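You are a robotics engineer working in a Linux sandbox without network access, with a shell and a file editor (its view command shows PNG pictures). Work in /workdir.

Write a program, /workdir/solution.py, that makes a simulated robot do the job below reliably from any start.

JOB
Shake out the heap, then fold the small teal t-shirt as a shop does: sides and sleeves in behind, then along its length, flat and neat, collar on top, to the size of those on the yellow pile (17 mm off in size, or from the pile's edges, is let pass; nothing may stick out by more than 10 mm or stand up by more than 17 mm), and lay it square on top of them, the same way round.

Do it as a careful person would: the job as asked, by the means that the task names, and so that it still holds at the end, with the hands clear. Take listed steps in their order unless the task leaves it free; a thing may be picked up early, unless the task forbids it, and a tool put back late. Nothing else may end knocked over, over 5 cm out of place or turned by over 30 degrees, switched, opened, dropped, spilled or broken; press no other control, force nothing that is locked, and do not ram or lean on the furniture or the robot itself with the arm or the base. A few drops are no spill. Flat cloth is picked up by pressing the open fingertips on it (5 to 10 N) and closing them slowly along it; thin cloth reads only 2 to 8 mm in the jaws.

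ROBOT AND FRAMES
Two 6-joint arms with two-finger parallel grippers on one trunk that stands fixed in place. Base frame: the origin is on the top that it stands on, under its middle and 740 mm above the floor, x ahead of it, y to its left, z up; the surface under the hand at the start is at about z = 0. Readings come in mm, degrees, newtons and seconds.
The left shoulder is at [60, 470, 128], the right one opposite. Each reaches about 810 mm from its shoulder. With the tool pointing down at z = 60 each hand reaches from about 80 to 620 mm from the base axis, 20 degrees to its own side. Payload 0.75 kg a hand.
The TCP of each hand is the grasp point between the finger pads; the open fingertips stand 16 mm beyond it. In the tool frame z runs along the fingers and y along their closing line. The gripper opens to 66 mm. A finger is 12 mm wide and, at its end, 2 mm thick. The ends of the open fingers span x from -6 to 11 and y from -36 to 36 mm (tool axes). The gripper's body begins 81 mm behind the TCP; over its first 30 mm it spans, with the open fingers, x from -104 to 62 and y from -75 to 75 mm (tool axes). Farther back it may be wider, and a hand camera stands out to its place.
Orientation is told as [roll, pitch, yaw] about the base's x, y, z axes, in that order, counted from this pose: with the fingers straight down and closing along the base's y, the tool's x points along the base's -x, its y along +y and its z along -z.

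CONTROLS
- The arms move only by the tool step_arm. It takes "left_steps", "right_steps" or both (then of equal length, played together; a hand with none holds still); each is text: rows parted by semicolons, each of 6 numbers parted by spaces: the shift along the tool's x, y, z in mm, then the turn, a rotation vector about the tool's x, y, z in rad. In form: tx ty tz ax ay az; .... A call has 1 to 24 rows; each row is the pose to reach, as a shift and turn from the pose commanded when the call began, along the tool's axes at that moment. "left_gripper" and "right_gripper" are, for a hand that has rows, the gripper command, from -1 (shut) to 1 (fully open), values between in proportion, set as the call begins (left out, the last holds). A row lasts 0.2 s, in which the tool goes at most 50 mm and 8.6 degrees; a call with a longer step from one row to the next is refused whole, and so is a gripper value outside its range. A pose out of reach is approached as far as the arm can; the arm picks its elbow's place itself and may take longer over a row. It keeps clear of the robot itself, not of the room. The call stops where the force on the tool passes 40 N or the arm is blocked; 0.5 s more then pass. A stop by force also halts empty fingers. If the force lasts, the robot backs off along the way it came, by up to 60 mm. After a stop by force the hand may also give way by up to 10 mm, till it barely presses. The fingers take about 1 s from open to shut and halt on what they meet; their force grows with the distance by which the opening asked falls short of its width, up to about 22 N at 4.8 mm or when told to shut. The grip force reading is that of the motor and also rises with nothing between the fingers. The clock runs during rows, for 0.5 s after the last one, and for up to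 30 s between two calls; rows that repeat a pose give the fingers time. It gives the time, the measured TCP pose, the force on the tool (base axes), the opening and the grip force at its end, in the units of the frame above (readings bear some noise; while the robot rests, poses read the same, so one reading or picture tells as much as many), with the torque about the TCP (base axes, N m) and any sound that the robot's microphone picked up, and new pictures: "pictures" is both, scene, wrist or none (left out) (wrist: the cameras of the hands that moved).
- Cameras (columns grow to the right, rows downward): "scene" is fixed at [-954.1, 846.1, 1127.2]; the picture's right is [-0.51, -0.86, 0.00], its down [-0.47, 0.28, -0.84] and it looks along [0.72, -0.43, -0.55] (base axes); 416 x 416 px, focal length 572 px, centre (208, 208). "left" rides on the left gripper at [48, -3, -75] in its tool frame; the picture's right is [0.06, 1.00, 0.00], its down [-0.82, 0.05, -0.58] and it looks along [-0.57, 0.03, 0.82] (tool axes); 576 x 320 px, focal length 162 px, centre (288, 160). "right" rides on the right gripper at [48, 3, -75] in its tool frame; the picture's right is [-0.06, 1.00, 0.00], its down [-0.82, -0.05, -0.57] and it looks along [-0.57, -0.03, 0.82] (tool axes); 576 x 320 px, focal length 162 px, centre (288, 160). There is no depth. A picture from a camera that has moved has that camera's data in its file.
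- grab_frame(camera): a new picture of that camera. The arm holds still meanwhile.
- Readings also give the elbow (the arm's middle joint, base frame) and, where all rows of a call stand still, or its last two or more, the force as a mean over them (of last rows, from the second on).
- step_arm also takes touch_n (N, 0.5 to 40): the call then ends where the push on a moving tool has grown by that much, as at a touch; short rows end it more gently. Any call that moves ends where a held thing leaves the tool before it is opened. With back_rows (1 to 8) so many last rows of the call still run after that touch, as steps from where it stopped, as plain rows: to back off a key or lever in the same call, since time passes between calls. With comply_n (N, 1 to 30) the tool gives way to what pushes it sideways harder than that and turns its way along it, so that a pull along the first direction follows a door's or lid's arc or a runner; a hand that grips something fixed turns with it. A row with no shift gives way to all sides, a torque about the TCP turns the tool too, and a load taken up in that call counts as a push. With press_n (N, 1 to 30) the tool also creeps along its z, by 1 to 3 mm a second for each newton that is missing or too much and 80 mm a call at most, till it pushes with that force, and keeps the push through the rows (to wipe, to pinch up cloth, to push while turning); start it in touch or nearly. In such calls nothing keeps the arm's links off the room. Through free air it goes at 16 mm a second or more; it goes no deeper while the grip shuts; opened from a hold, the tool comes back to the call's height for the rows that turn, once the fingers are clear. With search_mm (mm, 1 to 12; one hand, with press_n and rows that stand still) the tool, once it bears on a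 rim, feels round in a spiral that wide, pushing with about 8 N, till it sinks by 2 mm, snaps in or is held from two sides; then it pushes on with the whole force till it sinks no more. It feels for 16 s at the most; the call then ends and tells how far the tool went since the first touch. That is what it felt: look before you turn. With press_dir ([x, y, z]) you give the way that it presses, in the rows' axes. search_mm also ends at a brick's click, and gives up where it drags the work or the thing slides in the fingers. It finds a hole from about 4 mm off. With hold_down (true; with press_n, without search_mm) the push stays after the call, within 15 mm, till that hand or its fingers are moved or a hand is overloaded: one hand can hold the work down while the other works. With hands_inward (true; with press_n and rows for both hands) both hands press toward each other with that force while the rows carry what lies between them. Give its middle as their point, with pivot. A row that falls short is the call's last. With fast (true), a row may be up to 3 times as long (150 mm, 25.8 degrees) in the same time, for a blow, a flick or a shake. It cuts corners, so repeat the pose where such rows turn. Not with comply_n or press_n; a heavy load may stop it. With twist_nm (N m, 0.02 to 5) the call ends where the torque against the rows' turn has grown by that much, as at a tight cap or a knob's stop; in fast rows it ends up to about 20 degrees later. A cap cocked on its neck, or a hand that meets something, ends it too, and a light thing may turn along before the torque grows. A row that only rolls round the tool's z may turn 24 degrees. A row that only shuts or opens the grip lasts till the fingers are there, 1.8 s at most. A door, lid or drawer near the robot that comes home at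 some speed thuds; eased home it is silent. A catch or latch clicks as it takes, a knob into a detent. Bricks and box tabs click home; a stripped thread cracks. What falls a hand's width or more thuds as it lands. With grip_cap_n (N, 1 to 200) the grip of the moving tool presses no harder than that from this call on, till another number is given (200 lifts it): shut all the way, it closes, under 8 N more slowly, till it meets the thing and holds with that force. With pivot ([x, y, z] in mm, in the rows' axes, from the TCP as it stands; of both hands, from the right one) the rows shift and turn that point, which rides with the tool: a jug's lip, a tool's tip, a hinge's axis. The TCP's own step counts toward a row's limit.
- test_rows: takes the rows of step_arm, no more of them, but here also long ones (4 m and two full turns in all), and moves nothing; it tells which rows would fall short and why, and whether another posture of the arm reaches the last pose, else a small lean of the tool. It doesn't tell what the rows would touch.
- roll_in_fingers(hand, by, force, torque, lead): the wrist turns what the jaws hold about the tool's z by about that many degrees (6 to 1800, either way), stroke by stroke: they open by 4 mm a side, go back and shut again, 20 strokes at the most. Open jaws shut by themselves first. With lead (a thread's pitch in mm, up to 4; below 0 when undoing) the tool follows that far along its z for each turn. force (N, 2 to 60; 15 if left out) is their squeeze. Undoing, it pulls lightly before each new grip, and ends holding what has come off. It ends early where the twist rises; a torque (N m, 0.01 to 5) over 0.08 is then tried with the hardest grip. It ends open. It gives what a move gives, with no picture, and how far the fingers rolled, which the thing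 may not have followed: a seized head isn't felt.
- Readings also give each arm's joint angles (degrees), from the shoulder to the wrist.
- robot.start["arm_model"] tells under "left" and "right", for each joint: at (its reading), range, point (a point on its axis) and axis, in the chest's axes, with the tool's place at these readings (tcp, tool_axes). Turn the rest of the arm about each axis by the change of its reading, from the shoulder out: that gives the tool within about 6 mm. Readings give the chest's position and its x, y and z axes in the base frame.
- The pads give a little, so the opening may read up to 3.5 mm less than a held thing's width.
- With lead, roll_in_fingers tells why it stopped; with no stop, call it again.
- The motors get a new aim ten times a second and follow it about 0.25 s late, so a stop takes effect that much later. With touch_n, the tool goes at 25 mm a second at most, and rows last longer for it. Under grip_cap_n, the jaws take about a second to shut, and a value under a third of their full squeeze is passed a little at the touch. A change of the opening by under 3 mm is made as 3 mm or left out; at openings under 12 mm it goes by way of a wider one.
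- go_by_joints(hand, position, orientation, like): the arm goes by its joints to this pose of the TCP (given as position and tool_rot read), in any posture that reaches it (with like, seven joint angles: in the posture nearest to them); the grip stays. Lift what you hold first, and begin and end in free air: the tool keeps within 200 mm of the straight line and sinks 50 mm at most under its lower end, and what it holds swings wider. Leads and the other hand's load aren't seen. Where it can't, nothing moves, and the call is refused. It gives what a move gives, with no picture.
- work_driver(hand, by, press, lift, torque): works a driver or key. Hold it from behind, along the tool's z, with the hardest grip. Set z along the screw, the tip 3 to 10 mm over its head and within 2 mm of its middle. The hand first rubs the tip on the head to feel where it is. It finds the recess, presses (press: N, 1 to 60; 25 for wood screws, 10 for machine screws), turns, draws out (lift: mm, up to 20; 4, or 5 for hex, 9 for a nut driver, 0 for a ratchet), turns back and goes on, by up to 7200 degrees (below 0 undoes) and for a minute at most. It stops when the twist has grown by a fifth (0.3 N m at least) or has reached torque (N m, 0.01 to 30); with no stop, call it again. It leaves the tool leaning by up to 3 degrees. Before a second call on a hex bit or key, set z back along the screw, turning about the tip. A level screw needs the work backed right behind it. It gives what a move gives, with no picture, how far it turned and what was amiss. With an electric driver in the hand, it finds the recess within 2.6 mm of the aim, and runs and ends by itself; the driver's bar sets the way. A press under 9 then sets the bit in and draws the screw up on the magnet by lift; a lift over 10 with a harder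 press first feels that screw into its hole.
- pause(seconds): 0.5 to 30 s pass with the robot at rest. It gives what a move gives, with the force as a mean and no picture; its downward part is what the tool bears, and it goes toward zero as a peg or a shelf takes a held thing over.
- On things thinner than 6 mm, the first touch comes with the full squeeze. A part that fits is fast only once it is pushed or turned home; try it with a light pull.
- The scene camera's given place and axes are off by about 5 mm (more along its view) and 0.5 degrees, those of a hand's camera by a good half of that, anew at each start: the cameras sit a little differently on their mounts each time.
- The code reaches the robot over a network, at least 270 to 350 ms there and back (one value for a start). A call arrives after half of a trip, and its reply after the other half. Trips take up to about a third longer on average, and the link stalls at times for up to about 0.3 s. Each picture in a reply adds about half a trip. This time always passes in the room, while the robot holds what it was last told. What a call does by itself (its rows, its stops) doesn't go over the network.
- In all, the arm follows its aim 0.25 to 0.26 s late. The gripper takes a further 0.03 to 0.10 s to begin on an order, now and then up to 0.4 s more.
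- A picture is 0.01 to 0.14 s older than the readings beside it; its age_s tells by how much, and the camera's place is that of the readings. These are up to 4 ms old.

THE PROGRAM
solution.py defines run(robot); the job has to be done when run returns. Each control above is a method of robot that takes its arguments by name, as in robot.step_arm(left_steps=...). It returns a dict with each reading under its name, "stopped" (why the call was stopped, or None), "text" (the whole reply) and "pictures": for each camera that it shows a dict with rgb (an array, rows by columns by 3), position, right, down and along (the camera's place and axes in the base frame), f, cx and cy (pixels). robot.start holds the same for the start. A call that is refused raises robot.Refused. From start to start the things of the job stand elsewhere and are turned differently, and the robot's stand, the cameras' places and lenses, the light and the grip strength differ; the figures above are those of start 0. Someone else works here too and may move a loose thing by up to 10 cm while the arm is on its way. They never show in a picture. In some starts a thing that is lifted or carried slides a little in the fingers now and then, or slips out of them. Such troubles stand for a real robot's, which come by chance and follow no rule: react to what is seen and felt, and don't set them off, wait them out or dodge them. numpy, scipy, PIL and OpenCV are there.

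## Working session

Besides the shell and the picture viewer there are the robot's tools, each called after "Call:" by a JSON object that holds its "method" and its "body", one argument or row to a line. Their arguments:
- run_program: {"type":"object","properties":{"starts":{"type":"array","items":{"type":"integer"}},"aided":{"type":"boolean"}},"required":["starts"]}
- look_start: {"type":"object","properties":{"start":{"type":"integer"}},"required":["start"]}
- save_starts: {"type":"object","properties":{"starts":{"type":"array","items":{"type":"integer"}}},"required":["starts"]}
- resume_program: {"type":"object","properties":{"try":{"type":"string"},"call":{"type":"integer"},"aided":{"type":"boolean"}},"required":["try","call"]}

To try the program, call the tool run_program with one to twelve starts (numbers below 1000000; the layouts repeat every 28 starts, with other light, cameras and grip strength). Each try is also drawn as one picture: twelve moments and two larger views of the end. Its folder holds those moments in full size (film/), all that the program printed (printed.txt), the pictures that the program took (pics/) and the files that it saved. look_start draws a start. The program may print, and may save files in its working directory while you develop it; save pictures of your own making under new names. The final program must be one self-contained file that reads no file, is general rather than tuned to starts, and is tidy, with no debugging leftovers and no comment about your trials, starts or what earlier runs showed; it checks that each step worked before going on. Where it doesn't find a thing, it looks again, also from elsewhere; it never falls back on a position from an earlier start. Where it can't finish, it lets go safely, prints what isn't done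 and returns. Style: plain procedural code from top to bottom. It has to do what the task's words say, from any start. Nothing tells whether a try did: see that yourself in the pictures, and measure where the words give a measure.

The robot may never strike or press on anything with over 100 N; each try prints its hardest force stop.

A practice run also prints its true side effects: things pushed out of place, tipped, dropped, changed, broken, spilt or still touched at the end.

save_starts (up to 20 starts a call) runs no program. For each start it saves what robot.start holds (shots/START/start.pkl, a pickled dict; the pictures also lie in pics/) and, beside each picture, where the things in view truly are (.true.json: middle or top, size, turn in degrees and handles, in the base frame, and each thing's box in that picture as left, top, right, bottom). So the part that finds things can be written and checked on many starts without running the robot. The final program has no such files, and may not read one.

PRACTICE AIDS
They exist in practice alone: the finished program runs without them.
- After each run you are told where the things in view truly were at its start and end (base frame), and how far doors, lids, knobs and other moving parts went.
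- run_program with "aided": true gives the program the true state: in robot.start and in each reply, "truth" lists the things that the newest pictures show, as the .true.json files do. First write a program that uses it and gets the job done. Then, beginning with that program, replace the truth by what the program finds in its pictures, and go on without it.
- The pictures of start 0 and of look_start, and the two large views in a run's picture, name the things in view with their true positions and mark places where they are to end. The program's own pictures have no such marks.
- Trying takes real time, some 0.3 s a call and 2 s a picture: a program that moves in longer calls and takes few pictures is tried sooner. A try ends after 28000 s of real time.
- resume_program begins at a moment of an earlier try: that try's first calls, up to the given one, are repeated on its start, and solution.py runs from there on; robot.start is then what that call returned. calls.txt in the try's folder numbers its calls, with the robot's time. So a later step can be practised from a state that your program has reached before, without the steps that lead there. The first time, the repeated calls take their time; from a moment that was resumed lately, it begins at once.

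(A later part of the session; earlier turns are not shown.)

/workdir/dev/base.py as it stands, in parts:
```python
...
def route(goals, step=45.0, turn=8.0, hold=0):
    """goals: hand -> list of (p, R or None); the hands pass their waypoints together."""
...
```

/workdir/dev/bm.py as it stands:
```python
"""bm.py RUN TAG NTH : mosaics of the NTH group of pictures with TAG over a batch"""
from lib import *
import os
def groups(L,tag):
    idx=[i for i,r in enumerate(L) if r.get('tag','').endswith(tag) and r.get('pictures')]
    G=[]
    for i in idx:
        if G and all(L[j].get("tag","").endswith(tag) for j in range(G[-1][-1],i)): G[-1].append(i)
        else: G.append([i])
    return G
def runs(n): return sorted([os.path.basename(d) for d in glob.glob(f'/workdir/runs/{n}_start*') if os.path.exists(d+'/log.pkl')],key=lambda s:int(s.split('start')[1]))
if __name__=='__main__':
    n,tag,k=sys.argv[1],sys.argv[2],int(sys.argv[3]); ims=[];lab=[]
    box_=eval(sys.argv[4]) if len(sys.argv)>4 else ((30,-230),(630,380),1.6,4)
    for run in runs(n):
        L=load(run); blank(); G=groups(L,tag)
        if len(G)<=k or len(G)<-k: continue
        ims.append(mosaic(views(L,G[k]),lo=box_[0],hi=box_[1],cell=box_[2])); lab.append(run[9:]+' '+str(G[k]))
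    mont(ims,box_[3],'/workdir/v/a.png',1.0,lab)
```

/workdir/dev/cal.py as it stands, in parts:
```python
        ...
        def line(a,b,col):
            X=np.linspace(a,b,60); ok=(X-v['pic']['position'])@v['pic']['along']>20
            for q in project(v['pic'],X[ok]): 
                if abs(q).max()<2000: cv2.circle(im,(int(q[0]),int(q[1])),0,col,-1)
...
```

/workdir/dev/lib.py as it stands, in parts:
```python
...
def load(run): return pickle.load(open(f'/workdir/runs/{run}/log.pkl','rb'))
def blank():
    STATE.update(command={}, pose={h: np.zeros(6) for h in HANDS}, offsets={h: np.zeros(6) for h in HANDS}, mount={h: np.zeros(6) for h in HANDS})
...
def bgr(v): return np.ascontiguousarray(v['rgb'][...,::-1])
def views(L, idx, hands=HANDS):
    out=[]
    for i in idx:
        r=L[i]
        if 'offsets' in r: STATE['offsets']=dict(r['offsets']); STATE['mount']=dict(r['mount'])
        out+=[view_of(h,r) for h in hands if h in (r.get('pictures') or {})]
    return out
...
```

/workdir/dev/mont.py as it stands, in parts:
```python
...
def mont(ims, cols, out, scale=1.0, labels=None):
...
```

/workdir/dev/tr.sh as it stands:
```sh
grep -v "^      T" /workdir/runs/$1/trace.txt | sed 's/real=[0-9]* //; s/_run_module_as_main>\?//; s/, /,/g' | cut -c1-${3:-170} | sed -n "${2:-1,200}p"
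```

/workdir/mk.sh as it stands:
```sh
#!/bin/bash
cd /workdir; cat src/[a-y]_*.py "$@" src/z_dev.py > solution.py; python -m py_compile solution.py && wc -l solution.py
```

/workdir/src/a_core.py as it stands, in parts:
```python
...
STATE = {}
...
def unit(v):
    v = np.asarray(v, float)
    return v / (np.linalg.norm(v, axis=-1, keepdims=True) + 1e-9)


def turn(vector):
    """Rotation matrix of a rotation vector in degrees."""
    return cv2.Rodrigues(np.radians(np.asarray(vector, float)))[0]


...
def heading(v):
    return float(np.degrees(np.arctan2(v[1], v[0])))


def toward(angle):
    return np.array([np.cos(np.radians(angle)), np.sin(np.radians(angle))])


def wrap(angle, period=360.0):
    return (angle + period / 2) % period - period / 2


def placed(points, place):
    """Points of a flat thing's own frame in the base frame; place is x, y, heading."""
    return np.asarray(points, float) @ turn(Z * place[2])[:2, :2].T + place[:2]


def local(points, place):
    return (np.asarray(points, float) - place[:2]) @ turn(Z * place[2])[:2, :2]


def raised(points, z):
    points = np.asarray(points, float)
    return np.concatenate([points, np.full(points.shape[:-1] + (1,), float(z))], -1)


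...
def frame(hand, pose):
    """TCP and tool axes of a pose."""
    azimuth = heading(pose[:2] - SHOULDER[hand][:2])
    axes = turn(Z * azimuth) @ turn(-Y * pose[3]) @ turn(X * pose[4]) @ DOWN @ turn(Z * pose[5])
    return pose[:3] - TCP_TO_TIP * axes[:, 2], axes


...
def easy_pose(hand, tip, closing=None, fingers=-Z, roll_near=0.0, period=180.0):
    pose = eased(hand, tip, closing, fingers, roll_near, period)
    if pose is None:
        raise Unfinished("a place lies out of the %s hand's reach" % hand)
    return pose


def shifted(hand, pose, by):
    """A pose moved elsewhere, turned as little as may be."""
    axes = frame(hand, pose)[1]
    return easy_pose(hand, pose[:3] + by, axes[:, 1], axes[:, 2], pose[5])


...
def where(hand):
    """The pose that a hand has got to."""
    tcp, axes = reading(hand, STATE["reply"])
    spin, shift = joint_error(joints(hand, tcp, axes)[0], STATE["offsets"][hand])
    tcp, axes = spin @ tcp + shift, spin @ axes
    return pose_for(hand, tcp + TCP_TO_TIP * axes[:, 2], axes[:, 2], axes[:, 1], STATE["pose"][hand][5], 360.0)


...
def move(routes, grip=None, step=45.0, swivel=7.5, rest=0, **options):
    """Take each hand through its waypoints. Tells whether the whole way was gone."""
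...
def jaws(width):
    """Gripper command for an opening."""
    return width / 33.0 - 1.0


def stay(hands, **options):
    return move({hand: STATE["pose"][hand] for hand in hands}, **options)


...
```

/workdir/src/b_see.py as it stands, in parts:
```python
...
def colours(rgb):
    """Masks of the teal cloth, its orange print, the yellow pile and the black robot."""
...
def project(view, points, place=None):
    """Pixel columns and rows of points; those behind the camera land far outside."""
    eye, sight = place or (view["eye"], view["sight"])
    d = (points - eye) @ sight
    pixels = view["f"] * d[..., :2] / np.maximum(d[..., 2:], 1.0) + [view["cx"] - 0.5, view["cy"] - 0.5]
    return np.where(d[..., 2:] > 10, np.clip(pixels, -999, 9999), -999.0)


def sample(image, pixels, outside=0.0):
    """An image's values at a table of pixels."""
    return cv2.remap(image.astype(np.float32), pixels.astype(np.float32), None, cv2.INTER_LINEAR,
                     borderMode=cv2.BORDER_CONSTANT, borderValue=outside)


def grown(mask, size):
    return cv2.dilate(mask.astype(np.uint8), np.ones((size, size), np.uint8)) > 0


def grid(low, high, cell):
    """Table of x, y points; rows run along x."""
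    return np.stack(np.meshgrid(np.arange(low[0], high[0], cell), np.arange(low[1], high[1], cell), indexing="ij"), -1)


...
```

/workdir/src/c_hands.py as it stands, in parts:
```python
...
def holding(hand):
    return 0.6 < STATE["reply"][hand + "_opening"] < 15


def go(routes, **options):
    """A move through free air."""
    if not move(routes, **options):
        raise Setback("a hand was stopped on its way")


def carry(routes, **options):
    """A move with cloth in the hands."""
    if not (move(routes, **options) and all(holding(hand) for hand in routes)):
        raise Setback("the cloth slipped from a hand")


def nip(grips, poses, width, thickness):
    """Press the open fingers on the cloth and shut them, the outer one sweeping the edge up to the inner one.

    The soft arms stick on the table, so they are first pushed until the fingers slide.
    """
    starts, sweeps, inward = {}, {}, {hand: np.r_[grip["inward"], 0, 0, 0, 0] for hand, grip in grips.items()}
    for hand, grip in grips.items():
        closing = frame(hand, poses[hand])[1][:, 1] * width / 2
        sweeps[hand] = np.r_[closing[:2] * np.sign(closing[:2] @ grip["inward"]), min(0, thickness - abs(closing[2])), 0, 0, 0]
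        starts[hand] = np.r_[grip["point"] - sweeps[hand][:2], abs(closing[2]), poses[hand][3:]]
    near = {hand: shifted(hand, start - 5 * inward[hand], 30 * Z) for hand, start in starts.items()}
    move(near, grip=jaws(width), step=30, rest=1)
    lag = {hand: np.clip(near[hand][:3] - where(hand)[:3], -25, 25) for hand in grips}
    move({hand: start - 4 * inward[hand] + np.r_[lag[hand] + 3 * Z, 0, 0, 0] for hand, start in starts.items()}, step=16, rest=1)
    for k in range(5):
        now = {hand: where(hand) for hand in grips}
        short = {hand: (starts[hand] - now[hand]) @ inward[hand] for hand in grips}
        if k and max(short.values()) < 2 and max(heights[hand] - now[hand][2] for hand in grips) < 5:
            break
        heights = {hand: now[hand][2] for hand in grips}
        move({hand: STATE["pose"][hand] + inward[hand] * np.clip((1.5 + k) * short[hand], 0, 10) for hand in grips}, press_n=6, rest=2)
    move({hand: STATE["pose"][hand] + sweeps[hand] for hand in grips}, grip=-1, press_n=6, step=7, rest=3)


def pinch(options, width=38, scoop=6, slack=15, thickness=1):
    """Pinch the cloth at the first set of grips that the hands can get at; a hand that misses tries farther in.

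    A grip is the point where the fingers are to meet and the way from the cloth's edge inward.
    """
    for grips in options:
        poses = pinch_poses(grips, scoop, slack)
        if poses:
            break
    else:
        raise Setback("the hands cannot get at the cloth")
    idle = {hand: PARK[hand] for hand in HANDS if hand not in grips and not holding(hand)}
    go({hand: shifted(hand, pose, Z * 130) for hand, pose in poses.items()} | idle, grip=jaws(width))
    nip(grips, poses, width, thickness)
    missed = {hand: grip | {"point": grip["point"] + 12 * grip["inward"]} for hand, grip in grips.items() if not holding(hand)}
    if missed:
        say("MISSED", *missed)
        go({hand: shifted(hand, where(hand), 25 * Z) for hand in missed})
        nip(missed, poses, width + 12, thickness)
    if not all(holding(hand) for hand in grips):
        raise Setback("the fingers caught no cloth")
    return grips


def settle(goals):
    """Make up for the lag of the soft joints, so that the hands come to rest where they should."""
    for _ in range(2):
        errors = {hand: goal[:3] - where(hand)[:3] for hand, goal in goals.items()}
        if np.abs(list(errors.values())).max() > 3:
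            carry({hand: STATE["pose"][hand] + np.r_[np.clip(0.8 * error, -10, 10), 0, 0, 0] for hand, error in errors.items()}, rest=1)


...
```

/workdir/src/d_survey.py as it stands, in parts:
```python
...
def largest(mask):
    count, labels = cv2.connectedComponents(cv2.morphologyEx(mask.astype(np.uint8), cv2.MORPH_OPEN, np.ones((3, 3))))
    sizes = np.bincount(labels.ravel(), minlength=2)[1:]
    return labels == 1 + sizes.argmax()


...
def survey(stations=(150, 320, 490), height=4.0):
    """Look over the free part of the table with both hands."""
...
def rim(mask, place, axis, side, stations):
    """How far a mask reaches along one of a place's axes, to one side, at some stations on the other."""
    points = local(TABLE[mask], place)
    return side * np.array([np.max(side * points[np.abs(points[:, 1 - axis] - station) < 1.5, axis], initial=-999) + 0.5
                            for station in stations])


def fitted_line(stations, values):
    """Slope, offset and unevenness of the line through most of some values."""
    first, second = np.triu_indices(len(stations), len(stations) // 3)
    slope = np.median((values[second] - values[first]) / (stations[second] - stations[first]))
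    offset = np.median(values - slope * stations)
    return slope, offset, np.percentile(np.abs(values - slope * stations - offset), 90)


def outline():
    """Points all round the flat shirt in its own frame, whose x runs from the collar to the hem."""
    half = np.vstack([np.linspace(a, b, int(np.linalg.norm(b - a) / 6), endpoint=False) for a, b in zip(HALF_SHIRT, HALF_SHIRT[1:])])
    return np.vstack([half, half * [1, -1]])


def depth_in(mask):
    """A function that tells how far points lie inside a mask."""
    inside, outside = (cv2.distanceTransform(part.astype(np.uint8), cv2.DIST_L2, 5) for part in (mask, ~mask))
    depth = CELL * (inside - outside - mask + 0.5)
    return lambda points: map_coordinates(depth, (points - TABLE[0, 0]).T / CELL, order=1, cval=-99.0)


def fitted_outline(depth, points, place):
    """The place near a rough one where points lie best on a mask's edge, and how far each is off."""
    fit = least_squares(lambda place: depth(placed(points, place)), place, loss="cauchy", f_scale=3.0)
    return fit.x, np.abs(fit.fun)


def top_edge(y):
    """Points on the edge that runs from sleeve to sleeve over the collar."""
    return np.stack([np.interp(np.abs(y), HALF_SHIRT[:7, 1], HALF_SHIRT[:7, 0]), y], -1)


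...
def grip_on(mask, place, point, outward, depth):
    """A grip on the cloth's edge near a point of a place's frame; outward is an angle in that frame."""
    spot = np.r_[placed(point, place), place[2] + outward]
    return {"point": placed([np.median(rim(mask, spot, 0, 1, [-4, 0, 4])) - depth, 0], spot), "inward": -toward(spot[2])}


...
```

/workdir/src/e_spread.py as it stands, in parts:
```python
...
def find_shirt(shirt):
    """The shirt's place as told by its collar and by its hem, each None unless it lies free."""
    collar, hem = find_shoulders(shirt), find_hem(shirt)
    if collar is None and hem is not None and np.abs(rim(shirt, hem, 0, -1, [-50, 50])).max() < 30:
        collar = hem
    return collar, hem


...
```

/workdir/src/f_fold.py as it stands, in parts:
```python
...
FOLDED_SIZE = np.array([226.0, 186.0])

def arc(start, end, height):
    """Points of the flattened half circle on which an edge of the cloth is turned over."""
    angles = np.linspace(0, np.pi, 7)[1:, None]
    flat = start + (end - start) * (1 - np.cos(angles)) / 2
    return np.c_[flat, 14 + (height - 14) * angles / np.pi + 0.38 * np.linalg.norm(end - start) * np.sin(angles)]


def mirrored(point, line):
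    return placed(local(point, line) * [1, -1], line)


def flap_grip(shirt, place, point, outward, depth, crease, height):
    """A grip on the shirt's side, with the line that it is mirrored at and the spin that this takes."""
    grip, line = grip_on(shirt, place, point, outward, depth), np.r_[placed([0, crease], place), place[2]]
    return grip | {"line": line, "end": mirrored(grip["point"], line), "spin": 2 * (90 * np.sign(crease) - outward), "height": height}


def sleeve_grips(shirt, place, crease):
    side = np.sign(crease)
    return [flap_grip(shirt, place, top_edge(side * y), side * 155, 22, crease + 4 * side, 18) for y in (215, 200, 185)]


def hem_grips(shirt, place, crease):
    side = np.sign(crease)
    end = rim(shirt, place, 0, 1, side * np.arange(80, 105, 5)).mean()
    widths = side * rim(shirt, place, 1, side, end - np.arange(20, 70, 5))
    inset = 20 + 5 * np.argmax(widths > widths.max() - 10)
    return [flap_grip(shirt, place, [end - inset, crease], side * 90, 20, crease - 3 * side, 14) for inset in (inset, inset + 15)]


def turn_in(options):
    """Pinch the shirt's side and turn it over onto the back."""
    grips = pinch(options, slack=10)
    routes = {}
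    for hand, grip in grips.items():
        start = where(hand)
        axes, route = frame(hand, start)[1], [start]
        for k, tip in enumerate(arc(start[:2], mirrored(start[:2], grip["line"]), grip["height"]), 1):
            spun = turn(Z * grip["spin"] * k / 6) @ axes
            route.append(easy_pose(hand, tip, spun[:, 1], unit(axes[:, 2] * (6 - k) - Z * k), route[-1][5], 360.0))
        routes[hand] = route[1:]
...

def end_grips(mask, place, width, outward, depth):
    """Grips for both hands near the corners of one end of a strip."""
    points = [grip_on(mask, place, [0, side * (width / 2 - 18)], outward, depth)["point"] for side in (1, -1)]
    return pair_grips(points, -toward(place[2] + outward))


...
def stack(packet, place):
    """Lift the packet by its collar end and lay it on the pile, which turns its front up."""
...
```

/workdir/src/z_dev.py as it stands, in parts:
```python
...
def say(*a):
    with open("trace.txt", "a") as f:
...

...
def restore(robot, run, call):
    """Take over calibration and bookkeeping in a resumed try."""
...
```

```bash
cd /workdir; cat > dev/sv.py <<'E'
"""sv.py RUN [cell] [a,b]: all surveys of a run in the shirt's frame, with crease lines"""
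from bm import *
ims=[];lab=[]
cell=float(sys.argv[2]) if len(sys.argv)>2 else 1.3
for run in runs(sys.argv[1]):
    L=load(run); blank()
    R=[l for l in open(f'../runs/{run}/trace.txt') if l.startswith('READY')]
    if not R: continue
    place=np.array(eval(R[-1][6:]))
    for G in groups(L,'survey'):
        tag=L[G[0]]['tag']
        if 'spread' in tag or not tag.count('>'): continue
        V=views(L,G); z=12 if 'length' in tag else 5
        P=grid((-30,-200),(470,265),cell); X3=raised(placed(P,place),z); acc=0; W=0
        for v in V:
            px=project(v,X3); im=np.stack([sample(v['rgb'][...,k],px) for k in(2,1,0)],-1)
            d=X3-v['eye']; dist=np.linalg.norm(d,axis=-1)
            w=(sample(~grown(v['dark'],9),px)>.99)*((-d[...,2]/dist)**2/dist*300)**8
            acc=acc+im*w[...,None]; W=W+w
        im=np.ascontiguousarray(np.clip(acc/(W[...,None]+1e-20)*1.5,0,255).astype(np.uint8)[::-1,::-1])
        q=lambda x,y:(int((265-y)/cell),int((470-x)/cell))
        for y in (-93,93):
            for x in range(0,440,25): cv2.circle(im,q(x,y),1,(0,0,255),-1)
        T=[t for i in G for t in L[i].get('truth') or [] if 'teal' in t['name']]
        ims.append(im); lab.append(run[9:]+' @'+str(G[0])+(' top%d'%T[-1]['top_z'] if T else ''))
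a,b=eval(sys.argv[3]) if len(sys.argv)>3 else (0,30)
mont(ims[a:b],int(sys.argv[4]) if len(sys.argv)>4 else 4,'/workdir/v/a.png',1.0,lab[a:b]); print(len(ims))
E
dev/tr.sh 021_start123 | grep -v "survey\|shoulders" | sed 's/fold_sides>//;s/turn_in>//' | cut -c1-150; cd dev; python sv.py 021
```

```text
hem [542.0,-12.0,344.0] 1.0 5.9 5.1
READY [143.9,134.7,-21.0]
[4] pinch t=198.9 l:[164,-89,120,9,7,7] F[-2,12,-3] o37.7 g0 r:[479,-153,125,5,3,58] F[-7,-6,-3] o38.0 g0 
[5] pinch>nip t=200.8 l:[154,-93,28,4,7,8] F[0,-3,2] o37.7 g0 r:[477,-160,30,6,3,58] F[2,1,3] o38.0 g0 
[6] pinch>nip t=202.5 l:[151,-91,4,1,7,7] F[0,16,6] o37.7 g0 r:[476,-162,6,6,3,59] F[2,0,3] o38.0 g0 
[7] pinch>nip t=203.9 l:[151,-91,4,1,7,8] F[-1,15,9] o37.7 g0 r:[476,-161,4,5,3,59] F[-13,-10,11] o39.3 g3 
[8] pinch>nip t=205.4 l:[151,-91,4,1,7,8] F[-1,14,8] o37.7 g0 r:[480,-154,4,5,3,59] F[-8,-7,4] o38.5 g2 
[9] pinch>nip t=207.4 l:[166,-94,3,1,7,7] F[-3,10,7] o2.1 g30 r:[490,-132,3,6,3,58] F[-8,-6,8] o2.1 g30 
[10] turn_in t=212.1 l:[248,108,16,1,1,-106] F[-1,-1,3] o2.1 g30 r:[516,-64,10,12,0,62] F[4,4,2] o2.1 g30 
[11] settle t=213.3 l:[246,109,14,1,1,-106] F[2,-3,0] o2.1 g30 r:[514,-65,7,12,0,62] F[6,5,1] o2.1 g30 
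[12] settle t=214.6 l:[244,109,14,0,1,-106] F[2,-4,-2] o2.1 g30 r:[513,-66,7,12,0,62] F[4,4,0] o2.1 g30 
[13] let_go t=216.6 l:[244,109,14,0,1,-106] F[-1,2,0] o24.2 g0 r:[512,-66,9,11,0,62] F[-1,0,-1] o23.9 g0 
[14] let_go t=218.2 l:[235,119,139,-1,1,-106] F[-1,0,-4] o24.2 g0 r:[519,-61,130,22,0,62] F[0,0,-3] o24.2 g0 
crease [-80,-88,-86,-84,-87,-90,-93,-99,-101,-105]
[17] pinch t=227.2 l:[311,294,126,8,8,-78] F[4,-4,1] o38.0 g0 r:[332,-298,272,1,0,0] F[6,4,4] o37.7 g0 
[18] pinch>nip t=229.1 l:[303,303,31,9,7,-78] F[0,-1,3] o38.0 g0 
[19] pinch>nip t=230.6 l:[300,305,5,9,8,-78] F[0,1,4] o38.0 g0 
[20] pinch>nip t=232.0 l:[300,304,5,9,8,-78] F[-6,5,8] o38.2 g2 
[21] pinch>nip t=233.5 l:[303,301,6,8,8,-77] F[-4,4,2] o38.0 g0 
[22] pinch>nip t=235.5 l:[318,283,4,9,8,-78] F[-5,4,12] o2.1 g30 
[23] turn_in t=240.2 l:[250,101,17,0,1,25] F[-2,7,0] o1.8 g30 
[24] settle t=241.4 l:[248,96,18,0,1,25] F[-3,6,0] o1.8 g30 
[25] let_go t=243.8 l:[248,97,18,0,1,25] F[-1,2,0] o23.9 g0 
[26] let_go t=245.5 l:[238,95,137,-1,1,25] F[0,0,-2] o23.9 g0 
crease [100,107,109,112,114,119,123,137,146,133]
[29] pinch t=255.0 l:[558,119,130,19,-3,-14] F[-10,7,-3] o38.0 g0 r:[334,-297,270,1,0,0] F[5,4,4] o37.7 g0 
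[30] pinch>nip t=256.9 l:[565,125,38,14,-4,-14] F[2,-1,3] o38.0 g0 
[31] pinch>nip t=258.6 l:[561,128,6,11,-3,-14] F[-12,8,6] o38.0 g0 
[32] pinch>nip t=260.0 l:[561,127,6,11,-3,-14] F[-14,9,7] o38.2 g1 
[33] pinch>nip t=261.4 l:[562,124,6,11,-3,-14] F[-13,12,9] o38.5 g1 
[34] pinch>nip t=263.4 l:[552,98,6,11,-3,-14] F[-11,8,4] o2.3 g30 
[35] turn_in t=265.7 l:[543,65,9,15,0,-17] F[-10,10,0] o2.1 g30 
[36] settle t=267.0 l:[541,63,9,15,0,-17] F[1,-1,0] o2.1 g30 
[37] settle t=268.2 l:[540,64,8,15,0,-17] F[10,-8,-1] o2.1 g30 
[38] let_go t=270.3 l:[540,64,8,15,0,-17] F[2,-2,1] o24.2 g0 
[39] let_go t=272.0 l:[533,55,134,26,0,-18] F[12,-10,2] o24.2 g0 
crease [102,107,109,112,114,117,115,114,106,90]
strip [357.3,65.3,-21.8] [428.1,208.7]
[42] fold_length>pinch t=282.6 l:[545,88,124,24,-22,52] F[-10,6,-2] o37.7 g0 r:[518,-94,125,16,14,-27] F[-9,-7,-3] o37.7 g0 
[43] fold_length>pinch>nip t=284.4 l:[558,82,26,21,-23,53] F[-11,6,0] o37.7 g0 r:[532,-94,33,14,14,-28] F[1,2,3] o37.7 g0 
[44] fold_length>pinch>nip t=285.9 l:[559,83,7,16,-23,55] F[-14,8,2] o37.7 g0 r:[532,-95,7,14,14,-28] F[2,0,9] o37.4 g0 
[45] fold_length>pinch>nip t=287.4 l:[557,84,7,17,-23,55] F[12,-7,6] o36.9 g0 r:[532,-96,7,15,14,-28] F[11,7,8] o38.0 g0 
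[46] fold_length>pinch>nip t=288.8 l:[551,88,7,17,-23,55] F[15,-9,9] o36.7 g0 r:[528,-97,7,15,14,-28] F[11,6,8] o38.0 g0 
[47] fold_length>pinch>nip t=290.9 l:[532,91,7,17,-23,56] F[10,-6,8] o0.0 g24 r:[509,-88,8,15,14,-28] F[10,6,8] o1.6 g30 
MISSED left
[48] fold_length>pinch t=291.9 l:[531,91,13,16,-23,56] F[-4,2,-2] o0.0 g23 
[49] fold_length>pinch>nip t=293.1 l:[553,85,23,18,-23,55] F[-10,6,0] o49.7 g0 
[50] fold_length>pinch>nip t=294.5 l:[553,85,9,16,-23,55] F[-12,7,4] o49.9 g0 
[51] fold_length>pinch>nip t=296.0 l:[550,88,9,17,-23,55] F[10,-7,9] o49.4 g0 
[52] fold_length>pinch>nip t=297.4 l:[546,89,9,17,-23,55] F[11,-6,9] o49.4 g0 
[53] fold_length>pinch>nip t=299.6 l:[522,94,8,17,-23,55] F[10,-6,8] o2.1 g30 
[54] fold_length t=304.5 l:[239,211,18,5,-6,56] F[0,0,3] o2.1 g30 r:[167,43,22,16,-3,10] F[0,1,2] o1.6 g30 
[55] fold_length>settle t=305.8 l:[233,213,18,5,-6,56] F[3,-3,-1] o2.1 g30 r:[166,42,19,16,-3,10] F[0,-6,1] o1.6 g30 
[56] fold_length>settle t=307.0 l:[231,215,21,5,-6,56] F[3,-3,-3] o2.1 g30 r:[165,42,22,16,-3,9] F[0,-4,1] o1.6 g30 
[57] fold_length>let_go t=309.5 l:[231,215,21,5,-6,56] F[2,-2,0] o24.2 g0 r:[165,43,22,16,-3,9] F[0,-3,1] o23.4 g0 
[58] fold_length>let_go t=311.2 l:[220,222,146,4,-6,55] F[0,-1,-4] o24.2 g0 r:[156,47,137,14,-4,10] F[1,1,-4] o23.4 g0 
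4
```

View /workdir/v/a.png

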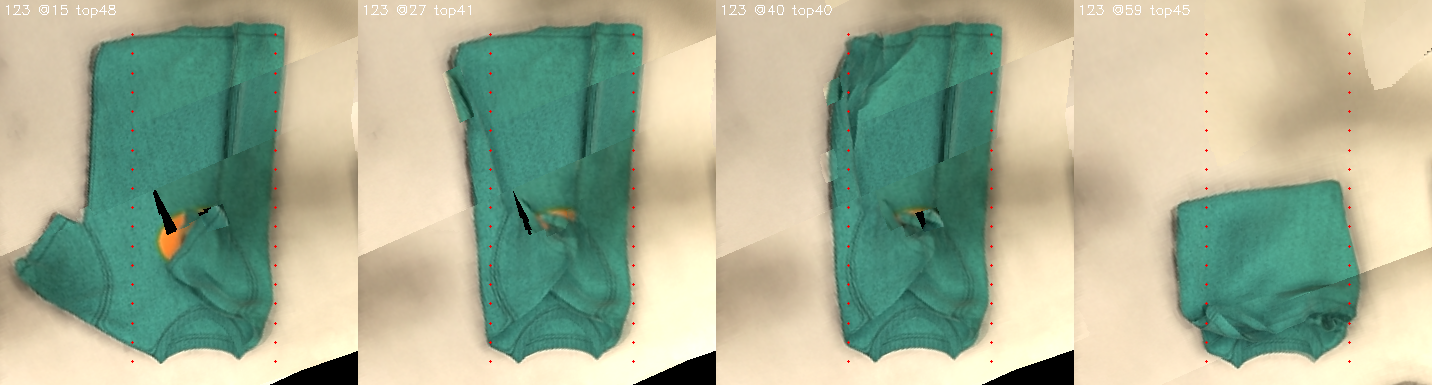

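```bash
cd /workdir/dev; cat > rv.py <<'E'
"""rv.py RUNDIR call:cam ... raw pictures"""
from bm import *
L=load(sys.argv[1]); ims=[];lab=[]
for s in sys.argv[2:]:
    c,h=s.split(':'); h={'l':'left','r':'right','s':'scene'}[h]
    im=np.clip(bgr(L[int(c)]['pictures'][h])*1.4,0,255).astype(np.uint8)
    t=colours(L[int(c)]['pictures'][h]['rgb'])['teal']; t=largest(t); r,k=np.nonzero(t)
    cy,cx=int((r.min()+r.max())/2),int((k.min()+k.max())/2); R=max(40,int(max(np.ptp(r)/.75,np.ptp(k))*0.58))
    M=np.float32([[200/R,0,200-200/R*cx],[0,200/R,150-200/R*cy]])
    ims.append(cv2.warpAffine(im,M,(400,300),flags=cv2.INTER_CUBIC)); lab.append(s)
mont(ims,4,'/workdir/v/a.png',1.0,lab)
E
python rv.py 021_start123 15:l 16:r 40:l 40:r 41:l 41:r 59:l 60:r
```

```text
(no output)
```

View /workdir/v/a.png

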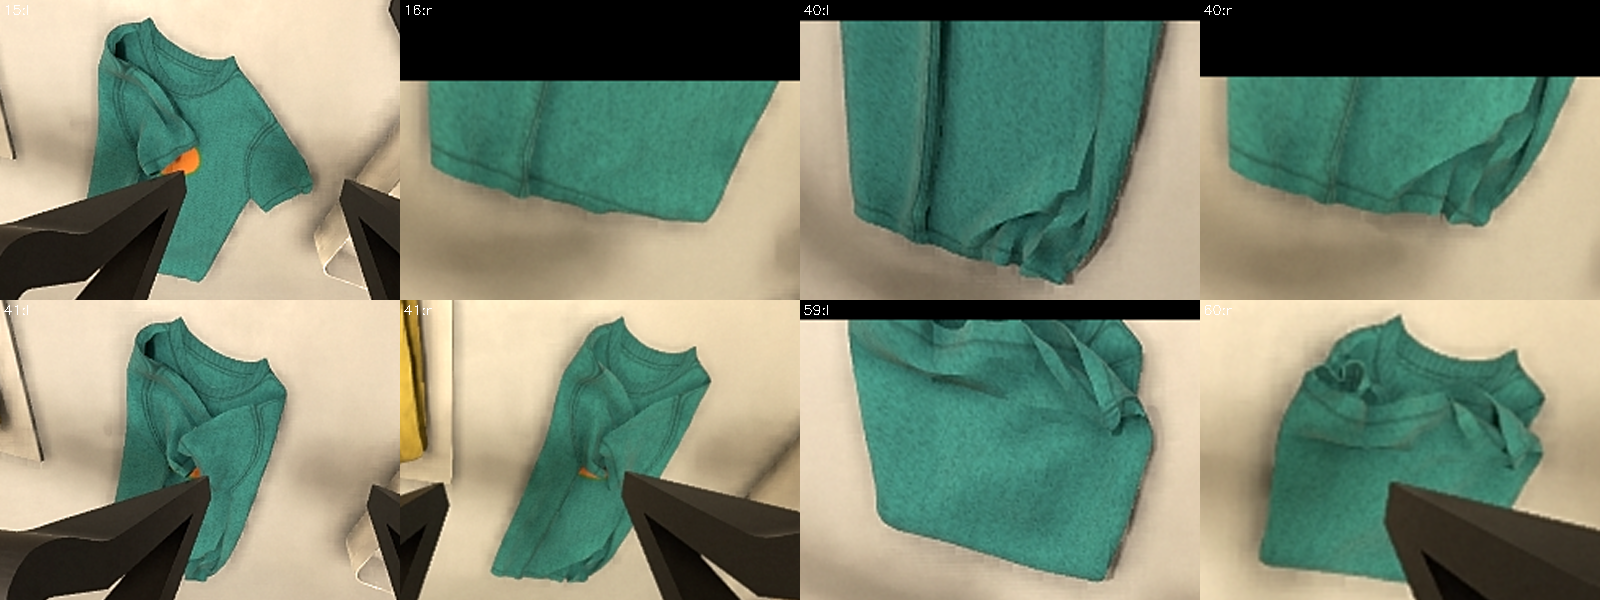

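```bash
cd /workdir; python - <<'E'
s=open('src/c_hands.py').read()
s=s.replace('''        heights = {hand: now[hand][2] for hand in grips}
''','''        heights = {hand: now[hand][2] for hand in grips}
        for hand in grips:
            grips[hand].setdefault("held", now[hand][:2] + sweeps[hand][:2])
''')
s=s.replace('''    missed = {hand: grip | {"point": grip["point"] + 12 * grip["inward"]} for hand, grip in grips.items() if not holding(hand)}
    if missed:
        say("MISSED", *missed)
''','''    missed = {hand: grip for hand, grip in grips.items() if not holding(hand)}
    if missed:
        say("MISSED", *missed)
        for grip in missed.values():
            grip["point"] = grip.pop("held") + 14 * grip["inward"]
''')
s=s.replace("np.clip((1.5 + k) * short[hand], 0, 10)","np.clip((1 + 0.7 * k) * short[hand], 0, 8)")
s=s.replace("if k and max(short.values()) < 2 and","if k and max(short.values()) < 2.5 and")
open('src/c_hands.py','w').write(s)

s=open('src/f_fold.py').read()
a=s.index('def arc'); b=s.index('def end_grips')
s=s[:a]+'''def arc(start, end, height):
    """Points of the flattened half circle on which an edge of the cloth is turned over."""
    angles = np.linspace(0, np.pi, 7)[1:, None]
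    flat = start + (end - start) * (1 - np.cos(angles)) / 2
    return np.c_[flat, V["z0"] + (height - V["z0"]) * angles / np.pi + V["arc"] * np.linalg.norm(end - start) * np.sin(angles)]


def mirrored(point, line):
    return placed(local(point, line) * [1, -1], line)


def turning(grip, line, height):
    """A grip with the line that it is to be mirrored at, and the spin of the fingers that this takes."""
    spin = wrap(2 * (line[2] - heading(grip["inward"])) + 180)
    return grip | {"line": line, "end": mirrored(grip["point"], line), "spin": spin, "height": height}


def beside(place, y):
    return np.r_[placed([0, y], place), place[2]]


def sleeve_grips(shirt, place, crease):
    side = np.sign(crease)
    spots = [(top_edge(side * y), 155) for y in (215, 200, 185)]
    if V["cuff"]:
        spots = [([x, side * y], 62) for x, y in ((143, 220), (125, 230))] + spots
    return [turning(grip_on(shirt, place, spot, side * outward, 22), beside(place, crease - V["ks"] * side), 16) for spot, outward in spots]


def hem_grips(shirt, place, crease):
    side = np.sign(crease)
    end = rim(shirt, place, 0, 1, side * np.arange(80, 105, 5)).mean()
    widths = side * rim(shirt, place, 1, side, end - np.arange(20, 70, 5))
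    inset = 20 + 5 * np.argmax(widths > widths.max() - 10)
    return [turning(grip_on(shirt, place, [end - x, crease], side * 90, 18), beside(place, crease - V["kh"] * side), 12) for x in (inset, inset + 15)]


def turn_over(options):
    """Pinch an edge of the cloth and turn it over. The fingers end pointing back along it and comb it flat."""
    grips = pinch(options, slack=10)
    stay(grips, pictures="wrist")
    routes, ways = {}, {}
    for hand, grip in grips.items():
        route, ways[hand] = [where(hand)], toward(heading(grip["inward"]) + grip["spin"])
        axes, trailing = frame(hand, route[0])[1], unit(np.r_[-np.tan(np.radians(V["tilt"])) * ways[hand], -1])
        for k, tip in enumerate(arc(route[0][:2], mirrored(grip["held"], grip["line"]), grip["height"]), 1):
            spun = turn(Z * grip["spin"] * k / 6) @ axes
            route.append(easy_pose(hand, tip, spun[:, 1], unit(axes[:, 2] * (6 - k) + trailing * k), route[-1][5], 360.0))
        routes[hand] = route[1:]
    carry(routes, step=25, rest=1)
    settle({hand: route[-1] for hand, route in routes.items()})
    stay(grips, pictures="wrist")
    stay(grips, grip=jaws(20), rest=1, pictures="wrist")
    go({hand: [shifted(hand, STATE["pose"][hand], np.r_[V["comb"] * way, rise]) for rise in (4, 130)] for hand, way in ways.items()}, step=20)


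def crease_of(shirt, place, side):
    """The line of a long edge."""
    stations = np.arange(50, 420, 10.0)
    values = rim(shirt, place, 1, side, stations)
    slope, offset, _ = fitted_line(stations, values)
    say("crease", values[::4].astype(int))
    return np.r_[placed([0, offset], place), place[2] + np.degrees(slope)]


def middle_line(shirt, place):
    """The shirt's place with its axis from the middle of the collar to the middle of the lower body."""
    collar = fitted_outline(depth_in(shirt), top_edge(np.arange(-110, 111, 4.0)), place)[0][:2]
    stations = np.arange(300, 385, 5.0)
    waist = placed([stations.mean(), np.mean([rim(shirt, place, 1, side, stations) for side in (1, -1)])], place)
    return np.r_[collar, heading(waist - collar)]


def fold_right(shirt, place):
    crease = -FOLDED_SIZE[1] / 2
    turn_over({"left": sleeve, "right": hem} for sleeve in sleeve_grips(shirt, place, crease) for hem in hem_grips(shirt, place, crease))
    shirt = survey((190, 450))["shirt"]
    crease_of(shirt, place, -1)
    return shirt


def fold_left(shirt, place):
    for grips in (sleeve_grips, hem_grips):
        turn_over({"left": grip} for grip in grips(shirt, place, FOLDED_SIZE[1] / 2))
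        shirt = survey((190, 450))["shirt"]
        crease_of(shirt, place, 1)
    return shirt


'''+s[b:]
open('src/f_fold.py','w').write(s)
E
cat > dev/r1.py <<'E'
def run(robot):
    global V
    n = int(os.getcwd().split("/")[-1][:3])
    V = dict(z0=14, arc=0.4, cuff=1, ks=6, kh=6, tilt=30, comb=25)
    V.update({22: {}, 23: dict(cuff=0, tilt=0)}[n])
    restore(robot, "020_start123", 66)
    sight = survey((190, 450))
    collar, hem = find_shirt(sight["shirt"])
    place = middle_line(sight["shirt"], fitted_outline(depth_in(sight["shirt"]), outline(), collar)[0])
    say("READY", place)
    shirt = fold_right(sight["shirt"], place)
    if n == 22:
        fold_left(shirt, place)
    else:
        for x in (45, 120):
            p = placed([x, -75], place)
            pose = easy_pose("left", np.r_[p, 70], toward(place[2]))
            go({"left": pose}, grip=jaws(30))
            move({"left": shifted("left", pose, -62 * Z)}, step=15)
            stay(["left"], press_n=10, rest=5)
            go({"left": shifted("left", pose, 30 * Z)})
        crease_of(survey((190, 450))["shirt"], place, -1)
E
./mk.sh dev/r1.py
```

```text
1338 solution.py
```

Call:
{"method": "resume_program", "body": {
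  "try": "020_start123",
  "call": 66,
  "aided": true
}}

```text
start 123: the program ran to its end; ended at 278 s after 42 calls; force stops 0; side effects: none; picture: runs/022_start123/film.png
truly, at the start (base frame, mm): small teal t-shirt middle [170.0, 132.0, 37.0], its own corners (two of the hem, then the upper outer ends) [[163.0, 199.0, 1.0], [172.0, 141.0, 2.0], [63.0, 98.0, 1.0], [244.0, 187.0, 1.0]], the middle of its top edge [147.0, 89.0, 7.0], 18% lying open; washing basket middle [340.0, 458.0, 45.0], turned 158.0 degrees; folded yellow t-shirt middle [152.0, -234.0, 39.0], turned -103.0 degrees; folded yellow t-shirt middle [150.0, -233.0, 18.0], turned -105.0 degrees; right ironing board middle [150.0, -230.0, 4.0], turned -104.0 degrees
truly, at the end (base frame, mm): small teal t-shirt middle [340.0, 60.0, 8.0], its own corners (two of the hem, then the upper outer ends) [[535.0, -60.0, 17.0], [518.0, 32.0, 12.0], [222.0, 53.0, 16.0], [275.0, 149.0, 14.0]], the middle of its top edge [161.0, 131.0, 3.0], 52% lying open; folded yellow t-shirt middle [149.0, -231.0, 39.0], turned -103.0 degrees; folded yellow t-shirt middle [148.0, -229.0, 18.0], turned -105.0 degrees; right ironing board middle [148.0, -222.0, 4.0], turned -103.0 degrees; washing basket middle [340.0, 458.0, 45.0], turned 158.0 degrees
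```

Call:
{"method": "resume_program", "body": {
  "try": "020_start123",
  "call": 66,
  "aided": true
}}

```text
start 123: the program ran to its end; ended at 250 s after 27 calls; force stops 0; side effects: none; picture: runs/023_start123/film.png
truly, at the start (base frame, mm): small teal t-shirt middle [170.0, 132.0, 37.0], its own corners (two of the hem, then the upper outer ends) [[163.0, 199.0, 1.0], [172.0, 141.0, 2.0], [63.0, 98.0, 1.0], [244.0, 187.0, 1.0]], the middle of its top edge [147.0, 89.0, 7.0], 18% lying open; washing basket middle [340.0, 458.0, 45.0], turned 158.0 degrees; folded yellow t-shirt middle [152.0, -234.0, 39.0], turned -103.0 degrees; folded yellow t-shirt middle [150.0, -233.0, 18.0], turned -105.0 degrees; right ironing board middle [150.0, -230.0, 4.0], turned -104.0 degrees
truly, at the end (base frame, mm): small teal t-shirt middle [344.0, 89.0, 5.0], its own corners (two of the hem, then the upper outer ends) [[532.0, -39.0, 15.0], [554.0, 126.0, 1.0], [324.0, 322.0, 12.0], [274.0, 148.0, 16.0]], the middle of its top edge [157.0, 139.0, 4.0], 72% lying open; washing basket middle [340.0, 458.0, 45.0], turned 158.0 degrees; folded yellow t-shirt middle [152.0, -234.0, 39.0], turned -103.0 degrees; folded yellow t-shirt middle [150.0, -233.0, 18.0], turned -105.0 degrees
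```

```bash
cd /workdir; for r in 022 023; do ls -l --time-style=full-iso runs/${r}_start123/{solution.py,log.pkl} | cut -c30-; grep -v "^\[\|^   \|^shou" runs/${r}_start123/trace.txt; done; cd dev; sed -i "s/for run in runs(sys.argv\[1\]):/for run in sum([runs(n) for n in sys.argv[1].split(',')],[]):/; s/lab.append(run\[9:\]/lab.append(run[:3]+' '+run[9:]/; s/if 'spread' in tag or not tag.count('>'): continue/if 'spread' in tag or G[0]<3: continue/" sv.py; python sv.py 022,023 1.4 0,9 5
```

```text
6874 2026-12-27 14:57:48.911191080 +0000 runs/022_start123/log.pkl
4287 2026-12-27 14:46:02.703771353 +0000 runs/022_start123/solution.py
hem [542.0, -12.0, 344.0] 1.0 5.2 2.9
READY [150.5, 135.9, -22.0]
crease [-77, -85, -81, -78, -82, -82, -79, -80, -82, -74]
crease [89, 92, 93, 95, 100, 103, 108, 127, 158, 102]
crease [92, 93, 95, 95, 95, 95, 95, 101, 84, 76]
1440 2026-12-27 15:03:57.411174531 +0000 runs/023_start123/log.pkl
4287 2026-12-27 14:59:07.918686285 +0000 runs/023_start123/solution.py
hem [542.0, -12.0, 344.0] 1.0 4.9 3.4
READY [150.3, 135.8, -21.9]
crease [-77, -87, -83, -84, -87, -87, -86, -84, -87, -78]
crease [-81, -83, -83, -84, -88, -89, -88, -91, -93, -85]
5
```

View /workdir/v/a.png

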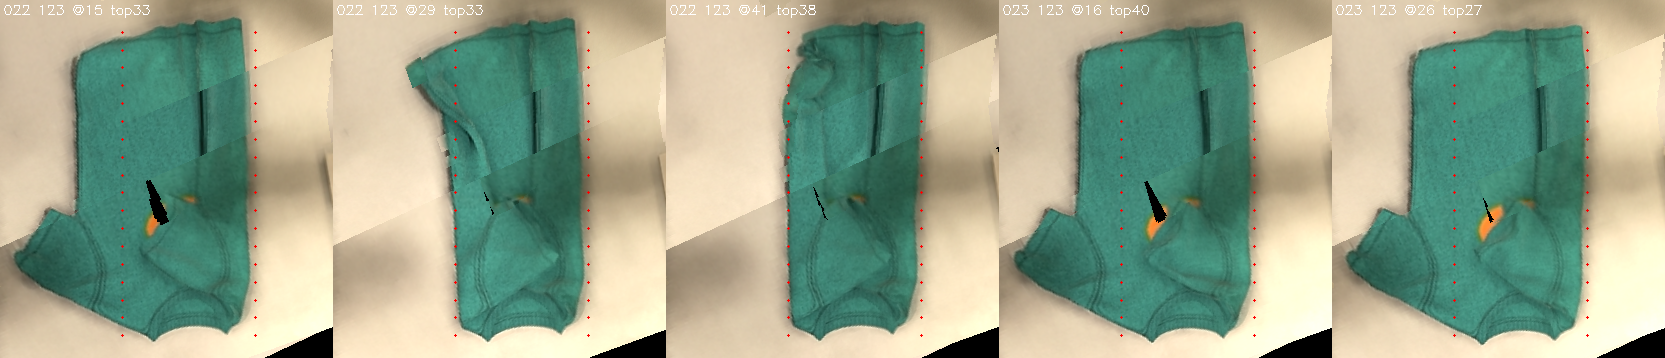

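```bash
cd /workdir; grep -v "^      T\|survey\|^shou\|^hem" runs/022_start123/trace.txt | sed 's/_run_module_as_main>//; s/fold_[a-z]*>//; s/turn_over>//; s/real=/R/; s/, /,/g; s/ g[0-9]* / /g' | cut -c1-170; cd dev; cat > fv.py <<'E'
"""fv.py RUNDIR call:cam ... finger close-ups"""
from bm import *
L=load(sys.argv[1]); ims=[];lab=[]
for s in sys.argv[2:]:
    c,h=s.split(':'); h={'l':'left','r':'right'}[h]
    im=np.clip(bgr(L[int(c)]['pictures'][h])*1.5,0,255).astype(np.uint8)
    ims.append(cv2.resize(im[40:220,188:388],None,fx=1.3,fy=1.3,interpolation=cv2.INTER_CUBIC)); lab.append(s)
mont(ims,6,'/workdir/v/a.png',1.0,lab)
E
python - <<'E'
import pickle
L=pickle.load(open('/workdir/runs/022_start123/log.pkl','rb'))
print([(i,list(r['pictures'])) for i,r in enumerate(L) if r.get('pictures') and r.get('tag','').endswith('turn_over')])
print([(i,t['centre']) for i,r in enumerate(L) for t in r.get('truth') or [] if 'board' in t['name']])
E
```

```text
READY [150.5,135.9,-22.0]
[3] pinch t=195.1 R16 l:[202,-107,120,16,0,-82] F[-2,11,-2] o37.7 r:[479,-154,123,5,3,59] F[-8,-6,-2] o38.0 
[4] pinch>nip t=197.0 R22 l:[205,-124,24,14,0,-82] F[-2,12,0] o37.7 r:[478,-162,31,6,3,59] F[2,1,3] o38.0 
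[5] pinch>nip t=198.4 R32 l:[204,-124,7,8,0,-82] F[-4,15,2] o37.7 r:[475,-164,4,6,3,59] F[1,0,3] o38.0 !!gaps 110 1 42 
[6] pinch>nip t=199.8 R48 l:[205,-125,7,9,0,-82] F[2,-9,10] o37.7 r:[475,-164,4,5,3,59] F[-13,-10,13] o39.0 !!gaps 111 1 42 
[7] pinch>nip t=201.3 R65 l:[203,-120,7,9,0,-82] F[4,-14,8] o37.7 r:[479,-159,4,5,3,60] F[-9,-8,5] o38.5 !!gaps 116 1 42 
[8] pinch>nip t=203.3 R89 l:[200,-101,4,9,0,-82] F[3,-11,8] o2.6 r:[488,-136,3,6,3,59] F[-8,-6,8] o2.1 
[9] turn_over t=204.3 R104 l:[200,-101,4,9,0,-82] F[3,-11,7] o2.6 r:[488,-136,3,6,3,59] F[-7,-5,8] o2.1 
[10] turn_over t=209.2 R164 l:[295,113,20,5,-29,-7] F[2,-1,3] o2.3 r:[520,-52,11,15,-12,62] F[-8,-10,3] o2.1 
[11] settle t=210.4 R181 l:[292,113,17,5,-29,-7] F[0,0,2] o2.3 r:[520,-52,11,15,-12,62] F[-8,-10,3] o2.1 
[12] turn_over t=211.4 R197 l:[291,113,16,5,-29,-7] F[-1,0,1] o2.3 r:[521,-52,11,15,-12,62] F[-8,-9,3] o2.1 
[13] turn_over t=213.3 R224 l:[291,113,16,5,-29,-7] F[0,1,2] o20.3 r:[520,-50,10,15,-12,62] F[-6,-7,2] o20.0 
[14] turn_over t=216.3 R246 l:[306,130,134,1,-30,-4] F[-1,0,-4] o20.3 r:[529,-29,117,27,-13,59] F[0,0,-4] o20.3 
crease [-77,-85,-81,-78,-82,-82,-79,-80,-82,-74]
[17] pinch t=225.5 R259 l:[360,276,130,-10,-2,22] F[4,-4,1] o38.0 r:[332,-297,272,0,0,0] F[6,3,4] o37.7 
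[18] pinch>nip t=227.4 R261 l:[371,285,36,-9,-2,22] F[1,-1,3] o38.0 
[19] pinch>nip t=228.8 R266 l:[369,286,5,-9,-2,22] F[2,0,2] o38.0 !!gaps 493 -5 313 
[20] pinch>nip t=230.3 R280 l:[367,285,4,-9,-2,22] F[4,0,14] o38.0 !!gaps 493 -6 313 
[21] pinch>nip t=231.7 R294 l:[367,285,4,-9,-2,22] F[8,2,8] o38.7 !!gaps 493 -6 313 
[22] pinch>nip t=233.1 R310 l:[361,282,4,-9,-1,23] F[10,1,7] o39.0 !!gaps 488 -6 312 
[23] pinch>nip t=235.2 R335 l:[340,263,3,-9,-2,22] F[6,-2,9] o2.3 
[24] turn_over t=236.2 R354 l:[340,263,3,-9,-2,22] F[6,-1,9] o2.3 
[25] turn_over t=240.9 R414 l:[268,59,13,-28,11,-61] F[-5,12,0] o2.1 
[26] turn_over t=242.0 R429 l:[268,59,13,-28,11,-61] F[-2,6,1] o2.1 
[27] turn_over t=243.6 R448 l:[268,59,13,-28,11,-61] F[-3,9,0] o20.0 
[28] turn_over t=246.4 R469 l:[269,35,128,-12,10,-58] F[0,0,-4] o20.0 
crease [89,92,93,95,100,103,108,127,158,102]
[31] pinch t=254.9 R483 l:[559,129,127,19,-4,-13] F[-10,6,-2] o38.5 r:[334,-300,271,1,0,-1] F[6,4,3] o37.7 
[32] pinch>nip t=256.7 R487 l:[565,137,30,10,-4,-12] F[-7,4,1] o38.5 
[33] pinch>nip t=258.1 R497 l:[569,135,9,11,-4,-13] F[3,-3,3] o38.5 
[34] pinch>nip t=259.6 R514 l:[569,133,6,11,-4,-13] F[-6,4,10] o38.5 
[35] pinch>nip t=261.6 R541 l:[567,120,6,11,-4,-12] F[-9,8,7] o1.3 
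[36] turn_over t=262.7 R553 l:[567,120,6,11,-4,-12] F[-9,7,6] o1.3 
[37] turn_over t=265.9 R611 l:[527,24,11,25,28,-22] F[-4,4,4] o1.3 
[38] turn_over t=267.0 R629 l:[527,24,11,25,28,-22] F[-4,4,6] o1.3 
[39] turn_over t=269.4 R667 l:[529,26,13,25,28,-22] F[-1,2,2] o20.0 
[40] turn_over t=272.2 R696 l:[515,4,113,34,29,-19] F[2,-1,-4] o20.3 
crease [92,93,95,95,95,95,95,101,84,76]
[(9, ['right', 'left']), (12, ['right', 'left']), (13, ['right', 'left']), (24, ['left']), (26, ['left']), (27, ['left']), (36, ['left']), (38, ['left']), (39, ['left'])]
[(2, [150.0, -230.0, 4.0]), (3, [150.0, -230.0, 4.0]), (4, [150.0, -230.0, 4.0]), (5, [150.0, -230.0, 4.0]), (6, [150.0, -230.0, 4.0]), (7, [150.0, -230.0, 4.0]), (8, [148.0, -222.0, 4.0]), (9, [148.0, -222.0, 4.0]), (10, [148.0, -222.0, 4.0]), (11, [148.0, -222.0, 4.0]), (12, [148.0, -222.0, 4.0]), (13, [148.0, -222.0, 4.0]), (14, [148.0, -222.0, 4.0]), (15, [148.0, -222.0, 4.0]), (16, [148.0, -222.0, 4.0]), (17, [148.0, -222.0, 4.0]), (18, [148.0, -222.0, 4.0]), (19, [148.0, -222.0, 4.0]), (20, [148.0, -222.0, 4.0]), (21, [148.0, -222.0, 4.0]), (22, [148.0, -222.0, 4.0]), (23, [148.0, -222.0, 4.0]), (24, [148.0, -222.0, 4.0]), (25, [148.0, -222.0, 4.0]), (26, [148.0, -222.0, 4.0]), (27, [148.0, -222.0, 4.0]), (28, [148.0, -222.0, 4.0]), (29, [148.0, -222.0, 4.0]), (30, [148.0, -222.0, 4.0]), (31, [148.0, -222.0, 4.0]), (32, [148.0, -222.0, 4.0]), (33, [148.0, -222.0, 4.0]), (34, [148.0, -222.0, 4.0]), (35, [148.0, -222.0, 4.0]), (36, [148.0, -222.0, 4.0]), (37, [148.0, -222.0, 4.0]), (38, [148.0, -222.0, 4.0]), (39, [148.0, -222.0, 4.0]), (40, [148.0, -222.0, 4.0]), (42, [148.0, -222.0, 4.0])]
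```

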